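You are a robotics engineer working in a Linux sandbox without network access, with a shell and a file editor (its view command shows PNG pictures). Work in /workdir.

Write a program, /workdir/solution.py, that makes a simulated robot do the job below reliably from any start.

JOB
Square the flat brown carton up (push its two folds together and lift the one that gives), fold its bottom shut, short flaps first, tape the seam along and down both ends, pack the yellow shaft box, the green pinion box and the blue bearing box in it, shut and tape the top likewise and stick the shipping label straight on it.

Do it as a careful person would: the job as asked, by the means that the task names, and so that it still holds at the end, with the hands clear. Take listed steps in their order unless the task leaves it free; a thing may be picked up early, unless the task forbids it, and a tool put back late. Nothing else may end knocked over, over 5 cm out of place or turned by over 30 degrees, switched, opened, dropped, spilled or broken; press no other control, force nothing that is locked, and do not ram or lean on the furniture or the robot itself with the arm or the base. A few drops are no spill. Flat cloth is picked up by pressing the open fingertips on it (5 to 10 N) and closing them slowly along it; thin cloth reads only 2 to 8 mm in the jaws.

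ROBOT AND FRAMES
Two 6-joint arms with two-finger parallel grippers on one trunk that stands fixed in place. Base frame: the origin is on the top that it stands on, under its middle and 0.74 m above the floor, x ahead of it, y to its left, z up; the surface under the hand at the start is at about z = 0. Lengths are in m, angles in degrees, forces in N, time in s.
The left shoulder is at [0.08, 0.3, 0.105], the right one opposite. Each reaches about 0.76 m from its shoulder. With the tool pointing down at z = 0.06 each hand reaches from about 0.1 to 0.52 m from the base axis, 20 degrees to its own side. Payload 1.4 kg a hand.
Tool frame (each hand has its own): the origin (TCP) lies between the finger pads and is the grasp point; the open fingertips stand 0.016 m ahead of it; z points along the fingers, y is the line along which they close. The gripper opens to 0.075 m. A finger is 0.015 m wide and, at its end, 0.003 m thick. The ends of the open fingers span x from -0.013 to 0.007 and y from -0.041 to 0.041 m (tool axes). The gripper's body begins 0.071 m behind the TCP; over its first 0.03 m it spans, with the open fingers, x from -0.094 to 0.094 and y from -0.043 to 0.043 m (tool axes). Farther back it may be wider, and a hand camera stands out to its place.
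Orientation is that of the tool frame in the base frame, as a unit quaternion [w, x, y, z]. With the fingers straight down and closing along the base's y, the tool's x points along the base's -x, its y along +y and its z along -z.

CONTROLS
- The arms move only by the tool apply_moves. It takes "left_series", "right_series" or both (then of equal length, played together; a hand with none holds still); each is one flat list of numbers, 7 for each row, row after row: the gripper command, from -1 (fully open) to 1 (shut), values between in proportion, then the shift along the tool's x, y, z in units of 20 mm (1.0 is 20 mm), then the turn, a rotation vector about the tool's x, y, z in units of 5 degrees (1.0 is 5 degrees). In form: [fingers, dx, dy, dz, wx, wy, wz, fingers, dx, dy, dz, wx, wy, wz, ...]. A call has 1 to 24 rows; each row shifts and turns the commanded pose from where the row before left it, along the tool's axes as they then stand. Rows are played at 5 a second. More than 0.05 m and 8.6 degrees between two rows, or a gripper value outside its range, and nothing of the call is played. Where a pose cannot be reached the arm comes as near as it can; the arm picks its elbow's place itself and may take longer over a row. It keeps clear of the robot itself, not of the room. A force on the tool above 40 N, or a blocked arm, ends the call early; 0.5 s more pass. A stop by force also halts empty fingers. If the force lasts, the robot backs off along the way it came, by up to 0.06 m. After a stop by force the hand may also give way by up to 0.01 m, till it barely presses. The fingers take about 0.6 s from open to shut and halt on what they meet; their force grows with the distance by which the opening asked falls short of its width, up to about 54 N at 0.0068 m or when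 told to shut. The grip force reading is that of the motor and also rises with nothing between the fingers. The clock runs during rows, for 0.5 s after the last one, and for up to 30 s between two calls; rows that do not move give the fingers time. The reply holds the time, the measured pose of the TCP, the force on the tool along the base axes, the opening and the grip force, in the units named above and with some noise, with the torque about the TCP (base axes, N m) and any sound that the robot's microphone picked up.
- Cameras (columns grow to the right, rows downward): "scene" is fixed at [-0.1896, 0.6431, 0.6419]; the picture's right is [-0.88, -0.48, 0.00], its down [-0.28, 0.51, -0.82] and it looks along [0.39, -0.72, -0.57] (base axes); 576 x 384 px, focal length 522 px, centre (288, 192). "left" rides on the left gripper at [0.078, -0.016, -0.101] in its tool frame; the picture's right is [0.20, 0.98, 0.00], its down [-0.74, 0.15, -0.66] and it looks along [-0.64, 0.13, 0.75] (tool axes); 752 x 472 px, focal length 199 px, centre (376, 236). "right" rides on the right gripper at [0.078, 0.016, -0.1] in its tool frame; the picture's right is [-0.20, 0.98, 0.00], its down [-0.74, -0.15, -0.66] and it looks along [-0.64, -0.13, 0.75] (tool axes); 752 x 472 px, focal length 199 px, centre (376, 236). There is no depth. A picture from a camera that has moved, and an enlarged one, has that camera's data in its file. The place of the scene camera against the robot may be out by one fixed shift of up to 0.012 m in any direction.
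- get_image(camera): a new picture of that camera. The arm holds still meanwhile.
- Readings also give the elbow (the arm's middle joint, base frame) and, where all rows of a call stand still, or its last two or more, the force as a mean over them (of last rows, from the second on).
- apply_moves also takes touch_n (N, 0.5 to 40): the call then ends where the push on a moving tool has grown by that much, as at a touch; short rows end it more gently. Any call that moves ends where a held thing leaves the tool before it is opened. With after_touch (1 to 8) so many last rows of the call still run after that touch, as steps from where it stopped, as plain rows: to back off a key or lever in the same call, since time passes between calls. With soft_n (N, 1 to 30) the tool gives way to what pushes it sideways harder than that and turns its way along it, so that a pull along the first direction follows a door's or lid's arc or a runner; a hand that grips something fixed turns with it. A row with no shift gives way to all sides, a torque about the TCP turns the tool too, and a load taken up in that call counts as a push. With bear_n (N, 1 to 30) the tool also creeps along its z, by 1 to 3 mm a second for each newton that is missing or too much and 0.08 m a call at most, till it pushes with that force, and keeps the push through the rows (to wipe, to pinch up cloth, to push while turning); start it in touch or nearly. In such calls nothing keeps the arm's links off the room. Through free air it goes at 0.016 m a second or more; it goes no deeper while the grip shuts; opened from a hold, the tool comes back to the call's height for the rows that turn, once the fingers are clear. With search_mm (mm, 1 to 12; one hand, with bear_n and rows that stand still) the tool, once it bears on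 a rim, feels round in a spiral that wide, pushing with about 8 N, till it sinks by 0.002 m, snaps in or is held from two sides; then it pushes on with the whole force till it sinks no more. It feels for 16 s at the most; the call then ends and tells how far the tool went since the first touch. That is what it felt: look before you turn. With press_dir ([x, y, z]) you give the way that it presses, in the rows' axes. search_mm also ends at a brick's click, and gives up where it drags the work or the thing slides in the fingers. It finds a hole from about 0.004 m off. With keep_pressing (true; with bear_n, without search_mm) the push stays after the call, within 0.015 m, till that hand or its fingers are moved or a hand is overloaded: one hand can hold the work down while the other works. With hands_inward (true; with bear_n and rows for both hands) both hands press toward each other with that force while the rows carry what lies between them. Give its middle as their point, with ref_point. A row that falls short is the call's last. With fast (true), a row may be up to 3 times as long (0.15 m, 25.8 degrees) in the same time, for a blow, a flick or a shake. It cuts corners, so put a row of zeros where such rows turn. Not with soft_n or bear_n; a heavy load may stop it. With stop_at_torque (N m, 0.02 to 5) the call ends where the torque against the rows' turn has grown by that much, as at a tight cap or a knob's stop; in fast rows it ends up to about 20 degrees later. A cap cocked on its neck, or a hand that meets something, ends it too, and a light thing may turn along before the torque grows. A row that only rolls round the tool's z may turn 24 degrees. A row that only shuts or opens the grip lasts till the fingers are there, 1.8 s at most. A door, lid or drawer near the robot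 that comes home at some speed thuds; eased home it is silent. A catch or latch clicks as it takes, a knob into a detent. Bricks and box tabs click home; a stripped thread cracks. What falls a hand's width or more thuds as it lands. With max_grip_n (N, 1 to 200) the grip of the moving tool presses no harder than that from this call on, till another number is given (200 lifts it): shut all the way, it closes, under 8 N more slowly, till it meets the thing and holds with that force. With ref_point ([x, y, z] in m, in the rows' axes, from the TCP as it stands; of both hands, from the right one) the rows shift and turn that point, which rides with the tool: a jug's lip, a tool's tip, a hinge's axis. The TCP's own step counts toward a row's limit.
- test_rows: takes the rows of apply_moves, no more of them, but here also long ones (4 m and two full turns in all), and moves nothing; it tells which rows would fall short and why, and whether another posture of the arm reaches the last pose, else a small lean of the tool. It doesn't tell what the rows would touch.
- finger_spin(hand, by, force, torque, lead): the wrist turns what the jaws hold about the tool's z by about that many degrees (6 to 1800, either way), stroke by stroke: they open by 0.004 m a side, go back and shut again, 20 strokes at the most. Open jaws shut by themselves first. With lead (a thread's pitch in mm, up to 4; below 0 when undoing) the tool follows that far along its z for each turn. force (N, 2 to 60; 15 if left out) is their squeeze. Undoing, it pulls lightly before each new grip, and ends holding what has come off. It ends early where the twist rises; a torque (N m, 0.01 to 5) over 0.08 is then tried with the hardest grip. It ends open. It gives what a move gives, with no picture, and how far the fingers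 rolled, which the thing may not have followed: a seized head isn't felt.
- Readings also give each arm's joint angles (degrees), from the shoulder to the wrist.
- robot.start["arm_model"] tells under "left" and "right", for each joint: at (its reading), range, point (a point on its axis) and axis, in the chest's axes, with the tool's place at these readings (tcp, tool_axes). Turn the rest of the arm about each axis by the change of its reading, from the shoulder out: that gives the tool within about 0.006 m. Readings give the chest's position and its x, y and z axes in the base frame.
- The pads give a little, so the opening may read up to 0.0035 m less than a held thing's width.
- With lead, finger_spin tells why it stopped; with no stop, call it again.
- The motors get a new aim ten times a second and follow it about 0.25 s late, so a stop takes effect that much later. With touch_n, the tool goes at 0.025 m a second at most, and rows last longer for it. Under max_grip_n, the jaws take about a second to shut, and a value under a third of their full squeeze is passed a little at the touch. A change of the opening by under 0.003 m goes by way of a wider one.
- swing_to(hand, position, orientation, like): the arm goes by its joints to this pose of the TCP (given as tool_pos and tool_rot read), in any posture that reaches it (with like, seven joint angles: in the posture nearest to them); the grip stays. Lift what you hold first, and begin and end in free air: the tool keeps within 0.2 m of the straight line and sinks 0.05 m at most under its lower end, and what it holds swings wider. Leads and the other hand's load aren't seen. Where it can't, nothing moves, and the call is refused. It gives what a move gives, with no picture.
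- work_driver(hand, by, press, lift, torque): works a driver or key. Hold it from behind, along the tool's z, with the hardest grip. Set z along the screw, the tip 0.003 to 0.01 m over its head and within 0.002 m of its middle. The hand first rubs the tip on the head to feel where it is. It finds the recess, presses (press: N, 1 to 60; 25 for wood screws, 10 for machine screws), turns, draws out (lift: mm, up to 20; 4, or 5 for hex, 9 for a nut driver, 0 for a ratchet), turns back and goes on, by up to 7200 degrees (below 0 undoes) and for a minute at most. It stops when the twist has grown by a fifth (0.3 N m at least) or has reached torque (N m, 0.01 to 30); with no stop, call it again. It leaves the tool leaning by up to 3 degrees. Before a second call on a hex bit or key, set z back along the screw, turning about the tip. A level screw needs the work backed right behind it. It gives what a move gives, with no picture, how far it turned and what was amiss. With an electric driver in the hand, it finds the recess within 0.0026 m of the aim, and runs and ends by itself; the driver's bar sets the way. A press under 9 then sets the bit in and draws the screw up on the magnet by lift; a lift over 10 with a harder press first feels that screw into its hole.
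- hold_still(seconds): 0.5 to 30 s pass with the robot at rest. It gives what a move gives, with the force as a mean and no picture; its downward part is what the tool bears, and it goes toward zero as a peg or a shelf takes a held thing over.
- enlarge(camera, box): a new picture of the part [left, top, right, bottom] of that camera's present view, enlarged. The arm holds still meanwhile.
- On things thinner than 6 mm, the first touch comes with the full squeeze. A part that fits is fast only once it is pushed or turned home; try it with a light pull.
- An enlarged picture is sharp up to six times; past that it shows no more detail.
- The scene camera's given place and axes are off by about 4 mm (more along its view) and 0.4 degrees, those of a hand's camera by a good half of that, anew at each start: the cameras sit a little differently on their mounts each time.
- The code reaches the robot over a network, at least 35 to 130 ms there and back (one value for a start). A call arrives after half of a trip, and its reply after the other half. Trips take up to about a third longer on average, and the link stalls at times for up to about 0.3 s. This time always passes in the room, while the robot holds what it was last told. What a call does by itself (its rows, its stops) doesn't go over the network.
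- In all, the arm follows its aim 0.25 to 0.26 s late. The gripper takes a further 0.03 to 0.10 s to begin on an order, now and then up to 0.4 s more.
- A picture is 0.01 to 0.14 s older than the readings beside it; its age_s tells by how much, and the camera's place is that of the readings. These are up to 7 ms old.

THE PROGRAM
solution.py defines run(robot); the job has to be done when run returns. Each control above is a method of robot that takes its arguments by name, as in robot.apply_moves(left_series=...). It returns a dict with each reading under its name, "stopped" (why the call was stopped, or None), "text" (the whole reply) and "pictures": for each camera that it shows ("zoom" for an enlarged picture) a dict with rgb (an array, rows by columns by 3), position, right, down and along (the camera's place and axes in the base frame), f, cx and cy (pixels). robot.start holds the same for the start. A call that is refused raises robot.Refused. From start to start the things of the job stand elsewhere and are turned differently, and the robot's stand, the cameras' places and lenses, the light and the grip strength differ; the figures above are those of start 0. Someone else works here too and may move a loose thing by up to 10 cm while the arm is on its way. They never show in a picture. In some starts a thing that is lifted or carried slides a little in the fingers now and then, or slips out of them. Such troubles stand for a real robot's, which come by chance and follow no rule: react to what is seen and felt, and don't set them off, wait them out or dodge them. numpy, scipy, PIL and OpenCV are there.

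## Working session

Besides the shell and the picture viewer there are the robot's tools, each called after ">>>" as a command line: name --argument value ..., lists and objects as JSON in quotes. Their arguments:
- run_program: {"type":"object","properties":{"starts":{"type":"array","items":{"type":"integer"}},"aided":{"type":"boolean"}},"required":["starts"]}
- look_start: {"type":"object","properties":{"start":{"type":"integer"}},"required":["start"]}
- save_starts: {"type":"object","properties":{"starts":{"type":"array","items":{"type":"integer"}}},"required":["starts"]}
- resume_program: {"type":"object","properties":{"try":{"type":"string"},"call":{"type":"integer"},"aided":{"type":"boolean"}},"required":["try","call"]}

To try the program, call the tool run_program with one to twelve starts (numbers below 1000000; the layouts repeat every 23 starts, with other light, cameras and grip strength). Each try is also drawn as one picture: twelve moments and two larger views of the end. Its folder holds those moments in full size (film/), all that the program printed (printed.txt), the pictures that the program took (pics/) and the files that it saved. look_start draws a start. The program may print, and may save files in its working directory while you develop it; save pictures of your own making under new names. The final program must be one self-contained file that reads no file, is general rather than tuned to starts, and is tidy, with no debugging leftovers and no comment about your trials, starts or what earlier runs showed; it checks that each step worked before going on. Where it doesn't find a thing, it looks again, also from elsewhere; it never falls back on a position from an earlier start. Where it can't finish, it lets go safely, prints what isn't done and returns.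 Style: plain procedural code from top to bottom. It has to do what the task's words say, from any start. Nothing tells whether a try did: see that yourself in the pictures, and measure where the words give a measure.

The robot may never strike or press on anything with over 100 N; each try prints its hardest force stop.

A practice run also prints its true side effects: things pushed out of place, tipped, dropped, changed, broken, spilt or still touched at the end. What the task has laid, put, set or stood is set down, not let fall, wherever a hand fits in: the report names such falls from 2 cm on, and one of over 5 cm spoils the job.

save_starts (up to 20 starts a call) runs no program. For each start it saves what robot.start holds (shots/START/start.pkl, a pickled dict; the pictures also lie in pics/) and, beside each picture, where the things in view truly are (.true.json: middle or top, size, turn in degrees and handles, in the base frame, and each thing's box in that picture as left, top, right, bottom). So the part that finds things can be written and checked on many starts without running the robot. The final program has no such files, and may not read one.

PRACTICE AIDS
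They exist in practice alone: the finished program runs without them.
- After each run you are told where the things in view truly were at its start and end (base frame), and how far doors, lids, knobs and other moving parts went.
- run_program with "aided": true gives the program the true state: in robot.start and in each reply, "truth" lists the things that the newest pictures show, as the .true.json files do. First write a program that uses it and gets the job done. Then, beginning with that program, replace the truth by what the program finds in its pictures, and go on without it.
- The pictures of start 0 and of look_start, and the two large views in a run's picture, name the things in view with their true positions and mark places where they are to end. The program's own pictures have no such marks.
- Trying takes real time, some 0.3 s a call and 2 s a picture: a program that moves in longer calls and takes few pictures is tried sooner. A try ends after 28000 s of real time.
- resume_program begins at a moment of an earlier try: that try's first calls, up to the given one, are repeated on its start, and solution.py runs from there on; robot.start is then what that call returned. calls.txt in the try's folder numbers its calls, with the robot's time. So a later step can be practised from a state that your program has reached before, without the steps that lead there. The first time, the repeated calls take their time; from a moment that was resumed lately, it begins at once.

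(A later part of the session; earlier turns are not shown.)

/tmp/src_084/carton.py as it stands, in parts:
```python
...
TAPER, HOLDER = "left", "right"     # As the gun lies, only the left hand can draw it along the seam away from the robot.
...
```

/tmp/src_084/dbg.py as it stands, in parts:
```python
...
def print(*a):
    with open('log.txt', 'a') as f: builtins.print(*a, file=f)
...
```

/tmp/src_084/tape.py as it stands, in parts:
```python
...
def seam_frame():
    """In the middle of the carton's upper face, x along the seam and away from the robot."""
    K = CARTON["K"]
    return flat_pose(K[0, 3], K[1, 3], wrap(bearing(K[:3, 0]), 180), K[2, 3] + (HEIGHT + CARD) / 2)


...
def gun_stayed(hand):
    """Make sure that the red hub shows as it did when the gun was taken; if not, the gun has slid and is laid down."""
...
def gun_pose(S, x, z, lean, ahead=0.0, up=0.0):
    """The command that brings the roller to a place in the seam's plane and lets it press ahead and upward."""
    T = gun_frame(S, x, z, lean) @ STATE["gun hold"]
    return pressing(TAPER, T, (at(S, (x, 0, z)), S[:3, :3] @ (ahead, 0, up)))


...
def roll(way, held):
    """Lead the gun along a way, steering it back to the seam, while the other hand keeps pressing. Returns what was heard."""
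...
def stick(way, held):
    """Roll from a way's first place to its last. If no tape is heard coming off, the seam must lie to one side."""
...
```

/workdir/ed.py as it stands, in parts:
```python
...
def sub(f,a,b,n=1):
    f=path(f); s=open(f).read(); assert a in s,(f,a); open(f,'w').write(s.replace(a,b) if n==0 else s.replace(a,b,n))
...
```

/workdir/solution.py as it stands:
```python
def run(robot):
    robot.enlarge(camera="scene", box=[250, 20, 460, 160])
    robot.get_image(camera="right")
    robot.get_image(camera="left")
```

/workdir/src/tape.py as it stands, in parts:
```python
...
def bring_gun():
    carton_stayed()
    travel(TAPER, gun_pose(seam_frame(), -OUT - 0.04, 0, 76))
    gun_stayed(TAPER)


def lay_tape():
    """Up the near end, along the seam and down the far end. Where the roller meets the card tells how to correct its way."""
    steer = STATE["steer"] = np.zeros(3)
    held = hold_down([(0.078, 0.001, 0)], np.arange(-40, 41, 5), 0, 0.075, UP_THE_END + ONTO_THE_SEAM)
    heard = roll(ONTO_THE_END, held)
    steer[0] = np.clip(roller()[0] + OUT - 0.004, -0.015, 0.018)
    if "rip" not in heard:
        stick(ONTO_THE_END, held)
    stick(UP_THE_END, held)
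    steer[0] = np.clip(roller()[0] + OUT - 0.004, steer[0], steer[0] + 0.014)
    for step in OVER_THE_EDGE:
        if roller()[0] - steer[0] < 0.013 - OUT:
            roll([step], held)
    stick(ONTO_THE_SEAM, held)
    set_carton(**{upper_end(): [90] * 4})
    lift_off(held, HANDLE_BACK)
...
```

```bash
cd /workdir && python3 - <<'E'
exec(open('ed.py').read())
sub('tape','''    gun_stayed(TAPER)

''','''    gun_stayed(TAPER)
    go(TAPER, gun_pose(seam_frame(), -OUT - 0.04, *ONTO_THE_END[0][1:]), 0.05)

''')
sub('tape','''    if "rip" not in heard:
        stick(ONTO''','''    if "rip" not in heard and "rip" not in roll(ONTO_THE_END[-1:], held):
        stick(ONTO''')
E
cat src/carton.py src/steps.py
```

```text
# ---------------------------------------------------------------- handling the carton

CARTON = {"K": None, "corner": 2.0, "bottom": [0.0] * 4, "top": [0.0] * 4}
END = {"bottom": -1, "top": 1}
WORK, SEAM_HEADING = np.array([0.25, 0.0, 0.0]), 25.0
TAPER, HOLDER = "left", "right"     # As the gun lies, only the left hand can draw it along the seam away from the robot.


def carton_at(**changes):
    return carton_blocks(**{**CARTON, **changes})


def set_carton(**changes):
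    CARTON.update(changes)
    WORLD["carton"] = carton_at()


def upper_end():
    return "top" if CARTON["K"][2, 2] > 0 else "bottom"


def on_table(K, height=0.0, **changes):
    lowest = min(T[2, 3] - np.abs(T[2, :3]) @ half for T, half in carton_at(K=K, **changes))
    return shifted(K, (height - lowest) * Z)


def facing(K, long):
    """Which of the two long or the two short walls is on each hand's side."""
    k = int(long)
    if (K @ carton_walls(90)[k][0])[1, 0] < 0:
        k += 2
    return {"left": k, "right": (k + 2) % 4}


def squeeze_plan(goal, lift):
    """Both hands' poses before, on and after two walls. To lift, the fingers stand steeply: only their ends have grip."""
    K = CARTON["K"]
    share = np.clip(np.arange(-2, 9) / 6, 0, 1)
    path = np.array([K, K] + [on_table(blend(K, goal, s), lift) for s in share[2:-2]] + [goal, goal])
    tilts = np.linspace(-1, 1, 9) * (32 if lift else 72)
    toward, first, last = grid(np.arange(0, 360, 10), tilts, tilts)
    apart = np.outer([0.025] + [0] * 9 + [0.025], Z)
    holds = touching(apart, pointing(toward[:, None], first[:, None] + np.outer(last - first, share), 0), -Z, 0.06)
    room = np.array([0, 0.07, 0.036]) - 0.03 * np.abs(np.column_stack([0 * toward, cos(toward), sin(toward)]))
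    handy = sum(T[2, :3] * max(0, 0.12 - T[2, 3]) + T[0, :3] * max(0, 0.3 - T[0, 3]) * (lift > 0) for T in (K, goal))
    options, outward = {}, {}
    for hand, k in facing(path[5], abs(path[5, 1, 1]) > abs(path[5, 1, 0])).items():
        wall = carton_walls(CARTON["corner"])[k][0]
        spots = pose(X * CARD / 2 + np.clip(handy @ wall[:3, :3], -room, room), frame(X, Y))
        options[hand], outward[hand] = path @ wall @ spots[:, None] @ holds, (path @ wall)[:, :3, 0]
    extra = (0.3 if lift else 0.8) * sin(toward) ** 4 + (first / 90) ** 4 + (last / 90) ** 4 + ((last - first) / 80) ** 2
    return best_pair(options, 0.06, [carton_at(K=T) for T in path], dict.fromkeys(SIDE, extra)), outward


def carry(goal):
    """Take the carton between both hands and slide it to another pose, or lift it if it is to be tipped."""
    goal = on_table(goal)
    lift = 0.015 if goal[2, :3] @ CARTON["K"][2, :3] < 0.9 else 0.0
    tracks, outward = squeeze_plan(goal, lift)
    for hand in SIDE:
        GRIP[hand] = 0.06
        travel(hand, tracks[hand][0])
    carton_stayed()
    pressed = {hand: [pressing(hand, shifted(T, -0.004 * out), (at(T, TIP), -6 * out)) for T, out in zip(tracks[hand], outward[hand])]
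               for hand in SIDE}
    move({hand: [tracks[hand][1], pressed[hand][1]] for hand in SIDE}, 0.06)
    sh("squeeze")  # DBG
    move({hand: pressed[hand][2:6] for hand in SIDE}, 0.06, 22)
    sh("half")  # DBG
    move({hand: pressed[hand][6:-1] for hand in SIDE}, 0.06, 22)
    sh("carried")  # DBG
    move({hand: tracks[hand][-2:] for hand in SIDE}, 0.06)
    set_carton(K=goal)


def level_pose(yaw):
    """The carton the same way up as it is, in the work place and with its length along a heading."""
    K = CARTON["K"]
    return pose(WORK, rot(Z, yaw + 180 * round((bearing(K[:3, 0]) - yaw) / 180)) @ rot(X, 0 if K[2, 2] > 0 else 180))


def bring(goal, within=0.015):
    """Carry the carton to a pose, until it is seen to stand there."""
    for _ in range(4):
        before = CARTON["K"]
        distance, angle = gap(before, on_table(goal))
        if distance < within and angle < 400 * within:
            return
        try:
            carry(goal)
        except NoRoom:
            carry(shifted(goal, 0.02 * X))
        see_carton((before, CARTON["corner"]))
        sh("brought", [])  # DBG
        if CARTON["K"][2, :3] @ goal[2, :3] < 0.9:
            break
    raise Trouble("the carton did not go where it should")


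def turn_over(*poses):
    """Bring the carton to one pose after the other, from the one that has the same side up as it has now."""
    first = np.argmax([K[2, :3] @ CARTON["K"][2, :3] for K in poses])
    bring(poses[first])
    for before, K in zip(poses[first:], poses[first + 1:]):
        try:
            bring(K)
        except NoRoom:
            bring(shifted(before, 0.02 * X), 0.01)
            bring(K)


def hinge_frame(k):
    """An upper flap's hinge: x outward, z along the open flap."""
    end, (T, _, height) = upper_end(), carton_walls(CARTON["corner"])[k]
    return CARTON["K"] @ T @ pose(END[end] * height / 2 * Z, rot(X, 0 if end == "top" else 180))


def flaps_at(angles):
    """The carton's blocks when some of the upper flaps, given by number, stand at other angles."""
    end = upper_end()
    return carton_at(**{end: [angles.get(k, now) for k, now in enumerate(CARTON[end])]})


def flap_options(hinge, angles):
    """Ways to bend a flap with shut fingers: poses before it and on it, their cost, and the forces needed."""
    askew, tilt, raising, roll = grid(np.arange(-90, 91, 10), np.arange(20, 61, 5), (0, 15), np.arange(-45, 46, 15))
    F = hinge @ pose(R=rot(Y, -angles))
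    F[0] = F[0] @ pose(0.025 * X)
    axes = pointing((bearing(-hinge[:3, 0]) + askew)[:, None], tilt[:, None] - np.outer(raising, angles / 135), roll[:, None])
    pushes = -np.interp(angles, (0, 30, 90), (1, 4, 4.5))[:, None] * F[:, :3, 0]
    return touching((F @ [CARD / 2, 0, 0.072, 1])[:, :3], axes, -F[:, :3, 0], 0.0), (askew / 100) ** 2 + (roll / 100) ** 2, pushes


def sweep(first, last, count=10):
    return np.array([first, *np.linspace(first, last, count)])


def approach(tracks):
    for hand, track in tracks.items():
        GRIP[hand] = 0.0
        travel(hand, track[0])


def bend(tracks, pushes, seconds):
    if move({hand: [pressing(hand, T, (at(T, TIP), push)) for T, push in zip(track, pushes[hand])][1:] for hand, track in tracks.items()}, 0.08):
        raise Trouble("a hand met something at the flaps")
    pause(seconds)
    sh("bent")  # DBG


def push_flap(hand, k, angles):
    """Bend one flap and let it spring back."""
    ways, cost, push = flap_options(hinge_frame(k), angles)
    track = best_option(hand, ways, 0.0, [flaps_at({k: a}) for a in angles], [body_now(OTHER[hand])] * len(angles), cost)
    approach({hand: track})
    bend({hand: track}, {hand: push}, 3)
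    go(hand, track[-2:0:-1])


def crease_short_flaps():
    """Bend both in so far that they spring back to level.

    Over the packed boxes the far one can't go that far. It is held down until a long flap leans over it."""
    flaps, side = facing(CARTON["K"], False), facing(CARTON["K"], True)[HOLDER]
    packed = upper_end() == "top"
    angles = {TAPER: sweep(0, 133 if packed else 148), HOLDER: sweep(0, 148)}
    options, extra, pushes = {}, {}, {}
    for hand in SIDE:
        options[hand], extra[hand], pushes[hand] = flap_options(hinge_frame(flaps[hand]) @ pose(0.025 * packed * Y), angles[hand])
    if packed:
        extra[TAPER] = extra[TAPER] + awkwardness(TAPER, options[TAPER][:, -1:], 0.0, [flaps_at({side: 50, flaps[TAPER]: 140})])
    tracks = best_pair(options, 0.0, [flaps_at({flaps[TAPER]: a, flaps[HOLDER]: b}) for a, b in zip(angles[TAPER], angles[HOLDER])], extra)
    approach(tracks)
    carton_stayed()
    bend(tracks, pushes, 4)
    if packed:
        low = tracks[TAPER][-1]
        move({HOLDER: tracks[HOLDER][-2:3:-1], TAPER: [pressing(TAPER, low, (at(low, TIP), -9 * Z))] * 6}, 0.12)
        set_carton(top=[{flaps[TAPER]: 133, flaps[HOLDER]: 88}.get(k, 0) for k in range(4)])
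        sh("held")  # DBG
        push_flap(HOLDER, side, sweep(0, 50, 4))
        tracks = {TAPER: np.array([*tracks[TAPER], low])}
    move({hand: track[-2:3:-1] for hand, track in tracks.items()}, 0.12)
    sh("free")  # DBG
    set_carton(**{upper_end(): [28 * (packed and k == side) if k % 2 else 88 for k in range(4)]})


def crease_long_flaps():
    """Bend both down flat; they spring back half way.

    One that already leans in goes first. It then holds the short flaps and the carton down for the other one."""
    flaps = facing(CARTON["K"], True)
    now = {hand: CARTON[upper_end()][k] for hand, k in flaps.items()}
    angles = {hand: sweep(min(now[hand], 25), 90, 7) for hand in SIDE}
    second, first = sorted(SIDE, key=now.get)
    if now[first] > now[second] + 15:
        angles = {first: np.append(angles[first], [90] * 7), second: np.insert(angles[second], 1, [angles[second][0]] * 7)}
    options, extra, pushes = {}, {}, {}
    for hand in SIDE:
        options[hand], extra[hand], pushes[hand] = flap_options(hinge_frame(flaps[hand]), angles[hand])
    pushes[first][8:] *= 2.3
    tracks = best_pair(options, 0.0, [flaps_at({flaps["left"]: a, flaps["right"]: b}) for a, b in zip(angles["left"], angles["right"])], extra)
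    approach(tracks)
    carton_stayed()
    bend(tracks, pushes, 4)
    move({first: tracks[first][6:1:-1], second: tracks[second][-2:-7:-1]}, 0.12)
    sh("free")  # DBG
    set_carton(**{upper_end(): [88, 50, 88, 50]})


# ---------------------------------------------------------------- the small boxes

def box_holds(name, tilts):
    """The tool's poses from above, in a box's frame, that take it across its width, and the cost of each."""
    length, _, height = BOXES[name]
    reach = (length - 0.053) / 2 if length > 0.07 else 0.014
    turn, tilt, along = grid(range(0, 360, 180 if length > 0.07 else 90), tilts, np.linspace(-reach, reach, 5) if len(tilts) > 1 else 0)
    level = np.maximum(0.005 + np.abs(tilt) / 9000, height - 0.024) - height / 2
    return placing(np.outer(along, X) + np.outer(level, Z), pointing(turn, tilt, 0)), np.abs(tilt) / 150 + 8 * (along / length) ** 2


def box_balls(name, held):
    length, width, height = BOXES[name]
    ends = np.array([length - height, 0, 0]) / 2
    rows = [string_of(-ends + y * Y, ends + y * Y, 0.55 * height, 3) for y in ((height - width) / 2, (width - height) / 2)]
    return carried(held, np.vstack(rows))


def choose_hold(name, places, tilts):
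    """How to hold a box, and at which of some places it can then be set down."""
    hand, (holds, cost) = STATE["packer"], box_holds(name, tilts)
    starts, ends = PLACE[name] @ holds, np.array(places)[:, None] @ holds
    cost = cost + awkwardness(hand, np.stack([starts, shifted(starts, 0.04 * Z)], 1), GRIP[hand], [carton_at()] * 2, but=("carton", name))
    cost = cost + awkwardness(hand, ends.reshape(-1, 1, 4, 4), BOXES[name][1], [carton_at()], but=("carton", name)).reshape(len(places), -1)
    for k in np.argsort(cost.min(0)):
        print("   pick", name, k, cost[:, k].min().round(2)) if cost[:, k].min() < 6 else 0  # DBG
        if cost[:, k].min() < 6 and allowed(hand, [raised(hand, starts[k], 0.06), starts[k]]):
            return holds[k], places[cost[:, k].argmin()]
    raise NoRoom(f"the hand can't get at the {name}")


def pick_box(name, places, tilts):
    """Take a box so that it can be set down at one of the places. Returns that place and the tool's pose on the box."""
    hand, (length, width, _) = STATE["packer"], BOXES[name]
    GRIP[hand] = min(0.075, width + 0.024)
    for _ in range(4):
        held, place = choose_hold(name, places, tilts)
        planned = PLACE[name] @ held
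        travel(hand, raised(hand, planned, 0.06))
        if still_there(name, hand):
            break
    else:
        raise Trouble(f"the {name} can't be made out")
    alike = PLACE[name] @ pose(R=rot(Z, range(0, 360, 180 if length > 0.07 else 90)))
    hold = min(alike @ held, key=lambda T: gap(T, planned)[1])
    go(hand, [shifted(hold, 0.035 * Z), hold], 0.08)
    jaws(hand, 0.0, max_grip_n=30)
    if abs(opening(hand) - width) > 0.008:
        raise Slipped(f"the {name} is not in the fingers")
    carrying(hand, box_balls(name, inv(held)))
    STATE["picked"] = name, hold @ inv(held), held
    del WORLD[name]
    go(hand, raised(hand, hold, 0.06))
    return place, held


def lost(name, hand):
    """Open the hand that has missed or lost a thing, and find that again."""
    below = tool(hand)[:3, 3] * (1, 1, 0)
    carrying(hand)
    set_aim(hand, tool(hand))
    jaws(hand, 0.075)
    if AIM[hand][2, 3] < 0.07:
        go(hand, raised(hand, AIM[hand], 0.06))
    search(name, hand, below)


def set_box_down(name, place, held, over=0.05, slide=np.zeros(3)):
    """Come down from a height, at last along the box's own lean, slide a bit and let go."""
    hand, end, lean = STATE["packer"], place @ held, place[:3, 2] * (1, 1, 0)
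    way = [raised(hand, shifted(end, min(height - 0.012, 0.05) * lean - slide), height) for height in np.linspace(over, 0.012, 1 + int(over / 0.03))]
    travel(hand, way[0])
    if over > HEIGHT:
        carton_stayed()
    if go(hand, way[1:], 0.1) and tool(hand)[2, 3] > end[2, 3] + 0.02:
        go(hand, way[0])
        raise Trouble(f"the {name} met something on its way down")
    sh("low", [hand])  # DBG
    go(hand, shifted(end, -0.002 * Z), 0.04)
    jaws(hand, BOXES[name][1] + 0.01)
    carrying(hand)
    put(name, place)
    go(hand, way[::-1])


def move_box(name, places, tilts, *descent):
    """Carry a box to one of the places."""
    hand = STATE["packer"]
    for _ in range(4):
        try:
            set_box_down(name, *pick_box(name, places, tilts), *descent)
            print("   set", name, PLACE[name][:3, 3].round(3), {k: v for k, v in truth().get(name, {}).items() if k in ("centre", "yaw", "tilt")})  # DBG
            return
        except Slipped:
            lost(name, hand)
    raise Trouble(f"the {name} could not be moved")


# For each box: its place along and across the carton, its lean, the fingers' tilt, and how far it slides along the floor.
PACKING = ((0.045, 0.046, 10, 13, 0.028), (0.085, -0.03, -13, 34, 0.03), (0.018, -0.03, -13, 13, 0.0))


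def outline(T, size):
    x, y = grid(np.linspace(-0.5, 0.5, 7) * size[0], np.linspace(-0.5, 0.5, 3) * size[1])
    return carried(T, np.column_stack([x, y, 0 * x, 0 * x]))


def draw_out(name):
    """Slide a box that the open fingers can't get at into the open, under the shut fingertips."""
    hand, size, top = STATE["packer"], BOXES[name], at(PLACE[name], BOXES[name][2] / 2 * Z)
    ways = heading(bearing((0.28, 0.25 * SIDE[hand], 0) - top) + np.arange(-60, 61, 15))
    around = things(name) + [foot_plate(hand), block(pose(), (0.1, 0.1, 0.1)), block(STATE["edge"] @ pose(0.1 * X), (0.2, 3, 3))]
    way = max(ways, key=lambda way: sum(min(0.03, off_blocks(outline(shifted(PLACE[name], far * way), size), around)) for far in (0.01, 0.03, 0.05)))
    options = touching(top, pointing(*grid(range(0, 360, 20), range(10, 61, 10), range(-90, 181, 45))), -Z, 0.0)
    track = best_option(hand, shifted(options[:, None], np.outer((0.03, 0, 0, 0.03), Z) + np.outer((0, 0, 0.05, 0.05), way)), 0.0, but=[name])
    GRIP[hand] = 0.0
    travel(hand, track[0])
    track = shifted(track, feel(hand, track[1], -Z))
    go(hand, [*(pressing(hand, T, (at(T, TIP), -4 * Z + 2 * way)) for T in track[1:3]), *track[2:]], 0.05)
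    search(name, hand, top)


def set_aside(name):
    """Move a box to a free spot in front of the packing arm."""
    side, size = SIDE[STATE["packer"]], BOXES[name]
    xs, yaws = ((0.255,), (0, 180)) if size[0] > 0.07 else ((0.215, 0.287, 0.36), (0, 90, 180, 270))
    spots = [flat_pose(x, side * y, yaw, size[2] / 2) for x, y, yaw in zip(*grid(xs, (0.23, 0.308, 0.345, 0.38), yaws))]
    spots = [T for T in spots if (inv(STATE["edge"]) @ T)[0, 3] < -0.022]
    room = np.array([min(0.014, off_blocks(outline(T, size), things(name))) + 0.1 * side * T[1, 3] for T in spots])
    how = [T for T, r in zip(spots, room) if r > room.max() - 0.002], np.linspace(-30, 30, 9)
    try:
        move_box(name, *how)
    except NoRoom:
        draw_out(name)
        move_box(name, *how)


def floor_frame():
    return seam_frame() @ pose((CARD - HEIGHT) * Z)


def is_packed(name):
    return np.all(np.abs(at(inv(floor_frame()), PLACE[name][:3, 3]))[:2] < (LENGTH / 2, WIDTH / 2))


def look_inside():
    """Make sure that each box shows in the carton. Glare may hide its colour from one side, but not from all."""
    hand, floor, missing = STATE["packer"], floor_frame(), list(BOXES)
    inside = at(floor, np.stack(np.meshgrid(np.arange(-0.115, 0.115, 0.002), np.arange(-0.08, 0.08, 0.002), 0.025), -1)[:, :, 0])
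    for eye in ((0, 0, 0.36), (-0.07, 0, 0.3), (0.1, 0.04, 0.3), (0.08, -0.05, 0.3), (-0.04, 0.07, 0.3)):
        colours = sampled(look(hand, at(floor, eye), floor[:3, 3]), inside)["colours"]
        shares = {name: np.count_nonzero(colours & LOOKS[name][1][0][1]) * 0.002 ** 2 / np.prod(BOXES[name][:2]) for name in BOXES}
        print("   inside", np.round(list(shares.values()), 2))  # DBG
        missing = [name for name in missing if shares[name] < 0.1]
        if not missing:
            return
    for name in missing:
        search(name, hand, floor[:3, 3])
        if not is_packed(name):
            STATE["packed"].remove(name)
            raise Trouble(f"the {name} is not in the carton")
        del WORLD[name]


def pack():
    """The long box goes along one wall and the two small ones along the other; the hand leans off the wall."""
    bring(level_pose(SEAM_HEADING))
    for name, (x, y, lean, tilt, slide) in zip(BOXES, PACKING):
        if name in STATE["packed"]:
            continue
        floor = floor_frame()
        place = floor @ pose((x, y, BOXES[name][2] / 2 + abs(lean) / 2500), rot(X, lean))
        how = place @ pose(R=rot(Z, range(0, 360, 180 if BOXES[name][0] > 0.07 else 90))), [tilt], 0.21, slide * floor[:3, 0]
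        try:
            move_box(name, *how)
        except NoRoom:
            set_aside(name)
            move_box(name, *how)
        STATE["packed"].add(name)
        del WORLD[name]
    look_inside()


# ---------------------------------------------------------------- squaring the carton up

def lying_frame():
    """On the table under the wall that the carton lies on, x toward the fold that rises."""
    x, y, _ = carton_at()[1][0][:3, 3]
    return flat_pose(x, y, bearing(CARTON["K"][:3, 0]))


def fingertips_on(spots, towards, tilts, rolls):
    k, *angles = grid(range(len(spots[0])), towards, tilts, rolls)
    return placing(np.column_stack(spots)[k], pointing(*angles))


def slide_flat(start, goal, holds, blocks_at=None):
    """Slide a flat thing to another pose under two fingertips. For each hand there are some poses on it to choose from."""
    path = np.array([blend(start, goal, s) for s in (0, 0, 0.25, 0.5, 0.75, 1, 1)])
    options, extra = {}, {}
    for hand, poses in holds.items():
        options[hand] = shifted(path @ poses[:, None], np.outer((0.03, 0, 0, 0, 0, 0, 0.03), Z))
        extra[hand], GRIP[hand] = 0.29 * np.arccos(-poses[:, 2, 2]) - np.linalg.norm(poses[:, :3] @ [*TIP, 1], axis=1), 0.0
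    tracks = best_pair(options, 0.0, blocks_at and [blocks_at(T) for T in path], extra, ("carton", LEAFLET) if blocks_at else ("carton",))
    for hand in SIDE:
        travel(hand, tracks[hand][0])
    carton_stayed()
    for hand in SIDE:
        tracks[hand] = shifted(tracks[hand], feel(hand, tracks[hand][1], -Z))
    ways = {hand: unit(track[-1, :3, 3] - track[0, :3, 3]) for hand, track in tracks.items()}
    move({hand: [pressing(hand, T, (at(T, TIP), -6 * Z + 3 * ways[hand] * (k > 0))) for k, T in enumerate(track[1:-1])]
          for hand, track in tracks.items()}, 0.06)
    sh("dragged")  # DBG
    move({hand: track[-2:] for hand, track in tracks.items()})


def short_of_feeder():
    """How far back the flat carton has to lie, so that the hand at its far fold stays clear of the label's feeder."""
    hand, along = STATE["pusher"], lying_pose()[:3, 0]
    T = placing(at(lying_pose(), (LENGTH / 2 + WIDTH + 0.017) * X) + 0.007 * Z, pointing(bearing(-along), 25, 90 * SIDE[hand]))
    gripper = np.vstack([finger_balls(0), palm_balls(hand)])
    return max(np.arange(0, 0.11, 0.015), key=lambda back: min(0.025, off_blocks(carried(shifted(T, -back * along), gripper), WORLD[LABEL])))


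def draw_to_middle():
    """Slide the flat carton to where both hands reach its folds."""
    pusher, goal = STATE["pusher"], lying_pose() @ pose((0.005 - short_of_feeder()) * X, rot(X, 90))
    holds = {hand: fingertips_on(grid(along, (-0.03, 0.03), 0.013), range(0, 360, 20), (10, 20, 30, 40), range(-90, 91, 45))
             for hand, along in ((pusher, (0.11, 0.15, 0.19)), (OTHER[pusher], (-0.09, -0.06)))}
    for _ in range(5):
        C, before = lying_frame(), CARTON["K"]
        if gap(C, goal)[0] < 0.02 and gap(C, goal)[1] < 4:
            return
        slide_flat(C, goal, holds)
        set_carton(K=goal @ inv(C) @ before)
        see_carton((blend(before, CARTON["K"], 0.6), 2))
    raise Trouble("the flat carton does not slide")


def sheared(corner):
    """The lying carton's pose at another corner angle."""
    return CARTON["K"] @ carton_walls(CARTON["corner"])[1][0] @ inv(carton_walls(corner)[1][0])


def set_on_fold(hand, T, along):
    """The flat carton only gives when the fingers' edge pushes on its upper layer. Returns the shift of T that gets it there."""
    down = feel(hand, shifted(T, 0.012 * along), -Z, 0.006, 0.024) + 0.006 * Z
    wanted = at(tool(hand), TIP)[2] + 0.0076
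    for _ in range(4):
        shift = down + feel(hand, shifted(T, down), -along, 0.012, 0.04)
        go(hand, pressing(hand, shifted(T, shift), (at(T, TIP) + shift, -5 * along)), 0.06)
        miss = wanted - at(tool(hand), TIP)[2]
        print(f"   edge {10.1 - 1000 * miss:.1f}")  # DBG
        if abs(miss) < 0.0012:
            break
        down = down + 0.8 * miss * Z
    return shift


def push_folds_together(seconds):
    """Stop one fold with a hand, push the other one up and over, and hold the corners bent past square for a while.

    A carton that lies short of the work place is slid there on the way."""
    pusher, stopper = STATE["pusher"], OTHER[STATE["pusher"]]
    C, corner = lying_frame(), CARTON["corner"]
    along, flat = C[:3, 0], corner < 15
    angles = np.array([2, 5, 10, 20, 32, 45, 60, 75, 90, 105, 118, 130])
    angles = angles if flat else np.array([corner - 10, corner - 5, *angles[angles > corner]])
    radius = WIDTH + (0.002 if flat else -0.008)
    folds = at(C, np.column_stack([LENGTH / 2 + radius * cos(angles), 0 * angles, CARD + radius * sin(angles)]))
    ways = unit(at(C, (-LENGTH / 2, 0, 0)) - folds)
    pushes = np.interp(angles, *(((2, 5, 10, 60, 90, 135), (5, 7, 10, 10, 7, 5)) if flat else ((corner, 135), (0, 5))))[:, None] * ways
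    slide = flat * short_of_feeder() * along
    folds[-4:] += slide
    askew, tilt, lean, roll = grid((-10, 0, 10), np.arange(-10, 31, 5), np.arange(-30, 31, 10), (-90, 90))
    axes = rot(along, lean) @ pointing(bearing(-along) + askew, tilt, roll)
    options = placing((folds + 0.003 * along)[:, None], axes, TIP - 0.003 * Z)
    extra = [((tilt - np.interp(a, (10, 75), (25, 0))) / (6 + a / 4)) ** 2 + (lean / (10 + a)) ** 2 + (askew / 30) ** 2 for a in angles]
    track = options[range(len(angles)), best_track(pusher, shifted(options, 0.01 * (Z + along)), 0.0, extra)]
    stops = placing(at(C, (-0.133, 0, 0.002)), pointing(bearing(along) + np.array([5, 13]) * SIDE[stopper], [22, 46], 90 * SIDE[stopper]))

    approach({stopper: [shifted(stops[0], 0.04 * Z - 0.01 * along)], pusher: [shifted(track[0], 0.012 * along + 0.04 * flat * Z)]})
    carton_stayed()
    stops = shifted(stops, feel(stopper, stops[0], -Z) - 0.004 * Z + np.outer((0, 1), slide))
    go(stopper, stops[0])
    if flat:
        track = shifted(track, set_on_fold(pusher, track[0], along))
    else:
        track[2:] = shifted(track[2:], -0.012 * along)
    pressed = np.array([pressing(pusher, T, (at(T, TIP), push)) for T, push in zip(track, pushes)])
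    sh("in")  # DBG
    for k, T in enumerate(pressed[:-4]):
        go(pusher, T, 0.06)
        sh("up", [pusher])  # DBG
        if lag(pusher) @ along > 0.065:
            go(pusher, [*pressed[k::-1], shifted(track[0], 0.012 * along)], 0.06)
            raise Trouble("the flat carton does not give")
    # Fingers that are pushed along the table wedge against it, so they are raised for this.
    clear = [pressing(stopper, T, (at(T, TIP), 4 * flat * along)) for T in shifted(stops, 0.009 * Z)]
    move({pusher: pressed[[-5, -4, -4]], stopper: [*clear, stops[1]]}, 0.07)
    sh("90")  # DBG
    go(pusher, pressed[-3:], 0.1)
    pause(seconds)
    sh("136")  # DBG
    go(pusher, shifted(tool(pusher), np.outer((0, 0.04, 0.11), along) + np.outer((0, 0.04, 0.08), Z)), 0.06)
    nudge(stopper, 0.05 * Z - 0.04 * along)
    others = [(sheared(angle), angle) for angle in (2, 50)]
    set_carton(K=shifted(sheared(85), slide - 0.01 * along), corner=85)
    see_carton(*others)
    sh("rest", [])  # DBG


def lying_pose():
    return pose(WORK, rot(Z, 90 * SIDE[STATE["pusher"]])) @ pose(0.03 * X, rot(X, -90))


def square_up():
    """The card springs back, but less each time that it is bent."""
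    for _ in range(8):
        if CARTON["corner"] > 86:
            return
        if CARTON["corner"] < 15:
            draw_to_middle()
        elif gap(on_table(lying_pose()), sheared(90))[0] > 0.04 or gap(lying_pose(), CARTON["K"])[1] > 10:
            bring(lying_pose())
        push_folds_together(np.clip(0.6 * (84 - CARTON["corner"]), 0.5, 7))
    raise Trouble("the carton does not stay square")
```

```bash
cd /workdir; cat final.sh; ./final.sh; wc solution.py; grep -n "DBG\|truth\|print(" solution.py; python3 - <<'E'
import ast,builtins,collections
src=open('/workdir/solution.py').read(); t=ast.parse(src)
top=set()
for n in t.body:
    if isinstance(n,(ast.FunctionDef,ast.ClassDef)): top.add(n.name)
    elif isinstance(n,(ast.Import,ast.ImportFrom)): top|={(a.asname or a.name).split('.')[0] for a in n.names}
    else: top|={x.id for x in ast.walk(n) if isinstance(x,ast.Name) and isinstance(x.ctx,ast.Store)}
used=collections.Counter(x.id for x in ast.walk(t) if isinstance(x,ast.Name) and isinstance(x.ctx,ast.Load))
print('unused',[n for n in top if not used[n]])
for f in t.body:
    if isinstance(f,ast.FunctionDef):
        loc={x.id for x in ast.walk(f) if isinstance(x,ast.Name) and isinstance(x.ctx,ast.Store)}|{x.arg for x in ast.walk(f) if isinstance(x,ast.arg)}|{x.name for x in ast.walk(f) if isinstance(x,(ast.FunctionDef,ast.ExceptHandler))}
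        ld={x.id for x in ast.walk(f) if isinstance(x,ast.Name) and isinstance(x.ctx,ast.Load)}
        u=ld-loc-top-set(dir(builtins))
        if u: print('undefined',f.name,u)
        v=loc-ld-{f.name,'_',None}
        if v: print('unused local',f.name,v)
print(max(len(l) for l in src.splitlines()))
E
sed -n 1,30p solution.py; python3 -c "print([(s,s%23) for s in range(236,262)])"
```

```text
#!/bin/bash
cd /workdir
cat $(cat parts.txt) | grep -v '# DBG$' > solution.py
python3 -c "import ast;ast.parse(open('/workdir/solution.py').read())"
python3 -m pyflakes solution.py 2>/dev/null
wc solution.py; date +%T
  2400  14315 109865 solution.py
15:43:04
  2400  14315 109865 solution.py
2385:            print(f"Could not {what}: {trouble}.")
2389:            print(f"Could not let go: {trouble}.")
2398:            print("Not done:", ", ".join(what for what, _ in STEPS[k:]))
2400:    print("Done.")
unused ['run']
172
import re

import cv2
import numpy as np
from scipy.sparse.csgraph import dijkstra
from scipy.spatial.transform import Rotation

X, Y, Z = np.eye(3)
SIDE = {"left": 1.0, "right": -1.0}
OTHER = {"left": "right", "right": "left"}


class Trouble(Exception):
    """A step did not work."""


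# ---------------------------------------------------------------- poses

def unit(v):
    v = np.asarray(v, float)
    return v / np.maximum(np.linalg.norm(v, axis=-1, keepdims=True), 1e-12)


def rot(axis, degrees):
    """Rotation matrix, or one for each of several angles."""
    x, y, z = unit(axis)
    skew = np.array([[0, -z, y], [z, 0, -x], [-y, x, 0]])
    angle = np.radians(np.asarray(degrees, float))[..., None, None]
    return np.eye(3) + np.sin(angle) * skew + (1 - np.cos(angle)) * (skew @ skew)

[(236, 6), (237, 7), (238, 8), (239, 9), (240, 10), (241, 11), (242, 12), (243, 13), (244, 14), (245, 15), (246, 16), (247, 17), (248, 18), (249, 19), (250, 20), (251, 21), (252, 22), (253, 0), (254, 1), (255, 2), (256, 3), (257, 4), (258, 5), (259, 6), (260, 7), (261, 8)]
```

>>> run_program --starts '[247,248,249,250,251,252,253,254,255,256,257,258]' --aided false

```text
start 247: the program ran to its end; ended at 839 s after 498 calls; force stops 0; side effects: none; picture: runs/086_start247/film.png
truly, at the start (base frame, m): flat brown carton middle [0.185, 0.155, 0.002], turned 90.0 degrees; yellow shaft box middle [0.15, -0.211, 0.017], turned 100.0 degrees; flat brown carton inside top [0.23, 0.155, 0.089], turned 90.0 degrees; green pinion box middle [0.253, -0.086, 0.015], turned 151.0 degrees; blue bearing box middle [0.152, -0.046, 0.01], turned 171.0 degrees; shipping label middle [0.042, 0.55, 0.075], turned 90.0 degrees; flat brown carton back bottom flap middle [0.279, 0.325, 0.012], turned to 0.0 degrees (shut 90.0, open 0.0); flat brown carton front bottom flap middle [0.279, 0.155, 0.002], turned to 0.0 degrees (shut 90.0, open 0.0); flat brown carton back wall middle [0.185, 0.325, 0.012], turned to 178.0 degrees (shut 90.0,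 open 0.0); flat brown carton left bottom flap middle [0.275, 0.12, 0.009], turned to 0.0 degrees (shut 90.0, open 0.0); flat brown carton left wall middle [0.185, 0.12, 0.009], turned to 2.0 degrees (shut 90.0, open 0.0); flat brown carton back top flap middle [0.091, 0.325, 0.012], turned to 0.0 degrees (shut 90.0, open 0.0); flat brown carton front top flap middle [0.091, 0.155, 0.002], turned to 0.0 degrees (shut 90.0, open 0.0); flat brown carton left top flap middle [0.095, 0.12, 0.009], turned to 0.0 degrees (shut 90.0, open 0.0); red tape gun middle [0.23, 0.636, 0.029], turned -82.0 degrees
truly, at the end (base frame, m): flat brown carton middle [0.275, -0.08, 0.052], turned -155.0 degrees; shipping label middle [0.244, -0.04, 0.105], turned -64.0 degrees; flat brown carton front top flap middle [0.257, -0.041, 0.103], turned to 90.2 degrees (shut 90.0, open 0.0); flat brown carton back top flap middle [0.219, 0.037, 0.103], turned to 89.9 degrees (shut 90.0, open 0.0); flat brown carton left top flap middle [0.309, 0.031, 0.099], turned to 89.9 degrees (shut 90.0, open 0.0); flat brown carton right top flap middle [0.166, -0.035, 0.099], turned to 90.0 degrees (shut 90.0, open 0.0); flat brown carton back wall middle [0.2, 0.077, 0.052], turned to 90.7 degrees (shut 90.0, open 0.0); flat brown carton left wall middle [0.348, 0.05, 0.052], turned to 89.3 degrees (shut 90.0, open 0.0)
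truly, parts that move: flat brown carton back bottom flap turns from 90 (shut) to 0 (open) degrees: 0 at the start, 0 to 90.3 on the way, 90 at the end; flat brown carton front bottom flap turns from 90 (shut) to 0 (open) degrees: 0 at the start, 0 to 90.3 on the way, 90 at the end; flat brown carton back wall turns from 90 (shut) to 0 (open) degrees: 178 at the start, 45 to 178 on the way, 90.7 at the end; flat brown carton left bottom flap turns from 90 (shut) to 0 (open) degrees: 0 at the start, 0 to 146.9 on the way, 89.8 at the end; flat brown carton left wall turns from 90 (shut) to 0 (open) degrees: 2 at the start, 2 to 135 on the way, 89.3 at the end; flat brown carton back top flap turns from 90 (shut) to 0 (open) degrees: 0 at the start, -1.5 to 90.3 on the way, 89.9 at the end; flat brown carton front top flap turns from 90 (shut) to 0 (open) degrees: 0 at the start, 0 to 90.3 on the way, 90.2 at the end; flat brown carton left top flap turns from 90 (shut) to 0 (open) degrees: 0 at the start, 0 to 120.7 on the way, 89.9 at the end
Done.

start 248: the program ran to its end; ended at 1086 s after 653 calls; force stops 0; side effects: none; picture: runs/086_start248/film.png
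truly, at the start (base frame, m): flat brown carton middle [0.235, 0.205, 0.002], turned 90.0 degrees; yellow shaft box middle [0.118, -0.111, 0.017], turned -150.0 degrees; flat brown carton inside top [0.28, 0.205, 0.089], turned 90.0 degrees; green pinion box middle [0.227, 0.028, 0.015], turned 129.0 degrees; blue bearing box middle [0.348, -0.197, 0.01], turned -6.0 degrees; shipping label middle [0.092, 0.6, 0.075], turned 90.0 degrees; flat brown carton back bottom flap middle [0.329, 0.375, 0.012], turned to 0.0 degrees (shut 90.0, open 0.0); flat brown carton front bottom flap middle [0.329, 0.205, 0.002], turned to 0.0 degrees (shut 90.0, open 0.0); flat brown carton left bottom flap middle [0.325, 0.17, 0.009], turned to 0.0 degrees (shut 90.0, open 0.0); flat brown carton back wall middle [0.235, 0.375, 0.012], turned to 178.0 degrees (shut 90.0, open 0.0); flat brown carton left wall middle [0.235, 0.17, 0.009], turned to 2.0 degrees (shut 90.0, open 0.0); flat brown carton back top flap middle [0.141, 0.375, 0.012], turned to 0.0 degrees (shut 90.0, open 0.0); flat brown carton front top flap middle [0.141, 0.205, 0.002], turned to 0.0 degrees (shut 90.0, open 0.0); flat brown carton left top flap middle [0.145, 0.17, 0.009], turned to 0.0 degrees (shut 90.0, open 0.0); red tape gun middle [0.28, 0.686, 0.029], turned -82.0 degrees
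truly, at the end (base frame, m): flat brown carton middle [0.293, -0.088, 0.052], turned -163.0 degrees; yellow shaft box middle [0.286, 0.052, 0.024], turned -161.0 degrees; shipping label middle [0.092, 0.6, 0.075], turned 90.0 degrees; flat brown carton front top flap middle [0.286, -0.066, 0.139], turned to 32.6 degrees (shut 90.0, open 0.0); flat brown carton back top flap middle [0.251, 0.046, 0.13], turned to 51.2 degrees (shut 90.0, open 0.0); flat brown carton left top flap middle [0.342, 0.019, 0.101], turned to 87.4 degrees (shut 90.0, open 0.0); flat brown carton back wall middle [0.241, 0.078, 0.053], turned to 90.1 degrees (shut 90.0, open 0.0); flat brown carton right top flap middle [0.192, -0.029, 0.1], turned to 88.8 degrees (shut 90.0, open 0.0)
truly, parts that move: flat brown carton back bottom flap turns from 90 (shut) to 0 (open) degrees: 0 at the start, 0 to 90.3 on the way, 90 at the end; flat brown carton front bottom flap turns from 90 (shut) to 0 (open) degrees: 0 at the start, 0 to 90.3 on the way, 90 at the end; flat brown carton left bottom flap turns from 90 (shut) to 0 (open) degrees: 0 at the start, 0 to 147.9 on the way, 89.8 at the end; flat brown carton back wall turns from 90 (shut) to 0 (open) degrees: 178 at the start, 45 to 178 on the way, 90.1 at the end; flat brown carton left wall turns from 90 (shut) to 0 (open) degrees: 2 at the start, 2 to 135 on the way, 89.9 at the end; flat brown carton back top flap turns from 90 (shut) to 0 (open) degrees: 0 at the start, -1.8 to 90.3 on the way, 51.2 at the end; flat brown carton front top flap turns from 90 (shut) to 0 (open) degrees: 0 at the start, -0.5 to 74.7 on the way, 32.6 at the end; flat brown carton left top flap turns from 90 (shut) to 0 (open) degrees: 0 at the start,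 0 to 124.5 on the way, 87.4 at the end
Could not tape the top: the long flaps do not go down.
Could not tape the top: the long flaps do not go down.
Could not tape the top: the long flaps do not go down.
Could not tape the top: the long flaps do not go down.
Not done: tape the top, stick the label on, put things back

start 249: the program ran to its end; ended at 948 s after 568 calls; force stops 0; side effects: none; picture: runs/086_start249/film.png
truly, at the start (base frame, m): flat brown carton middle [0.235, 0.105, 0.002], turned 90.0 degrees; yellow shaft box middle [0.195, -0.24, 0.017], turned -66.0 degrees; flat brown carton inside top [0.28, 0.105, 0.089], turned 90.0 degrees; green pinion box middle [0.312, -0.3, 0.015], turned 25.0 degrees; blue bearing box middle [0.252, -0.08, 0.01], turned -102.0 degrees; shipping label middle [0.092, 0.5, 0.075], turned 90.0 degrees; flat brown carton back bottom flap middle [0.329, 0.275, 0.012], turned to 0.0 degrees (shut 90.0, open 0.0); flat brown carton back wall middle [0.235, 0.275, 0.012], turned to 178.0 degrees (shut 90.0, open 0.0); flat brown carton front bottom flap middle [0.329, 0.105, 0.002], turned to 0.0 degrees (shut 90.0, open 0.0); flat brown carton left bottom flap middle [0.325, 0.07, 0.009], turned to 0.0 degrees (shut 90.0, open 0.0); flat brown carton back top flap middle [0.141, 0.275, 0.012], turned to 0.0 degrees (shut 90.0, open 0.0); flat brown carton left wall middle [0.235, 0.07, 0.009], turned to 2.0 degrees (shut 90.0, open 0.0); red tape gun middle [0.28, 0.586, 0.029], turned -82.0 degrees; flat brown carton front top flap middle [0.141, 0.105, 0.002], turned to 0.0 degrees (shut 90.0, open 0.0); flat brown carton left top flap middle [0.145, 0.07, 0.009], turned to 0.0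 degrees (shut 90.0, open 0.0); label feeder middle [0.059, 0.5, 0.038], turned 90.0 degrees
truly, at the end (base frame, m): flat brown carton middle [0.278, -0.078, 0.052], turned -155.0 degrees; shipping label middle [0.256, -0.038, 0.105], turned -64.0 degrees; flat brown carton front top flap middle [0.26, -0.039, 0.103], turned to 90.2 degrees (shut 90.0, open 0.0); flat brown carton left top flap middle [0.311, 0.033, 0.099], turned to 90.0 degrees (shut 90.0, open 0.0); flat brown carton back top flap middle [0.221, 0.039, 0.103], turned to 90.0 degrees (shut 90.0, open 0.0); flat brown carton right top flap middle [0.169, -0.033, 0.099], turned to 90.0 degrees (shut 90.0, open 0.0); flat brown carton back wall middle [0.202, 0.078, 0.052], turned to 90.7 degrees (shut 90.0, open 0.0); flat brown carton left wall middle [0.35, 0.052, 0.052], turned to 89.3 degrees (shut 90.0, open 0.0)
truly, parts that move: flat brown carton back bottom flap turns from 90 (shut) to 0 (open) degrees: 0 at the start, -1.5 to 90.3 on the way, 90 at the end; flat brown carton back wall turns from 90 (shut) to 0 (open) degrees: 178 at the start, 45 to 178 on the way, 90.7 at the end; flat brown carton front bottom flap turns from 90 (shut) to 0 (open) degrees: 0 at the start, -1.5 to 90.3 on the way, 90 at the end; flat brown carton left bottom flap turns from 90 (shut) to 0 (open) degrees: 0 at the start, 0 to 143.6 on the way, 89.8 at the end; flat brown carton back top flap turns from 90 (shut) to 0 (open) degrees: 0 at the start, -2 to 90.3 on the way, 90 at the end; flat brown carton left wall turns from 90 (shut) to 0 (open) degrees: 2 at the start, 2 to 135 on the way, 89.3 at the end; flat brown carton front top flap turns from 90 (shut) to 0 (open) degrees: 0 at the start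, 0 to 90.3 on the way, 90.2 at the end; flat brown carton left top flap turns from 90 (shut) to 0 (open) degrees: 0 at the start, 0 to 123.8 on the way, 90 at the end
Could not tape the top: the long flaps do not go down.
Done.

start 250: the program ran to its end; ended at 904 s after 535 calls; force stops 0; side effects: none; picture: runs/086_start250/film.png
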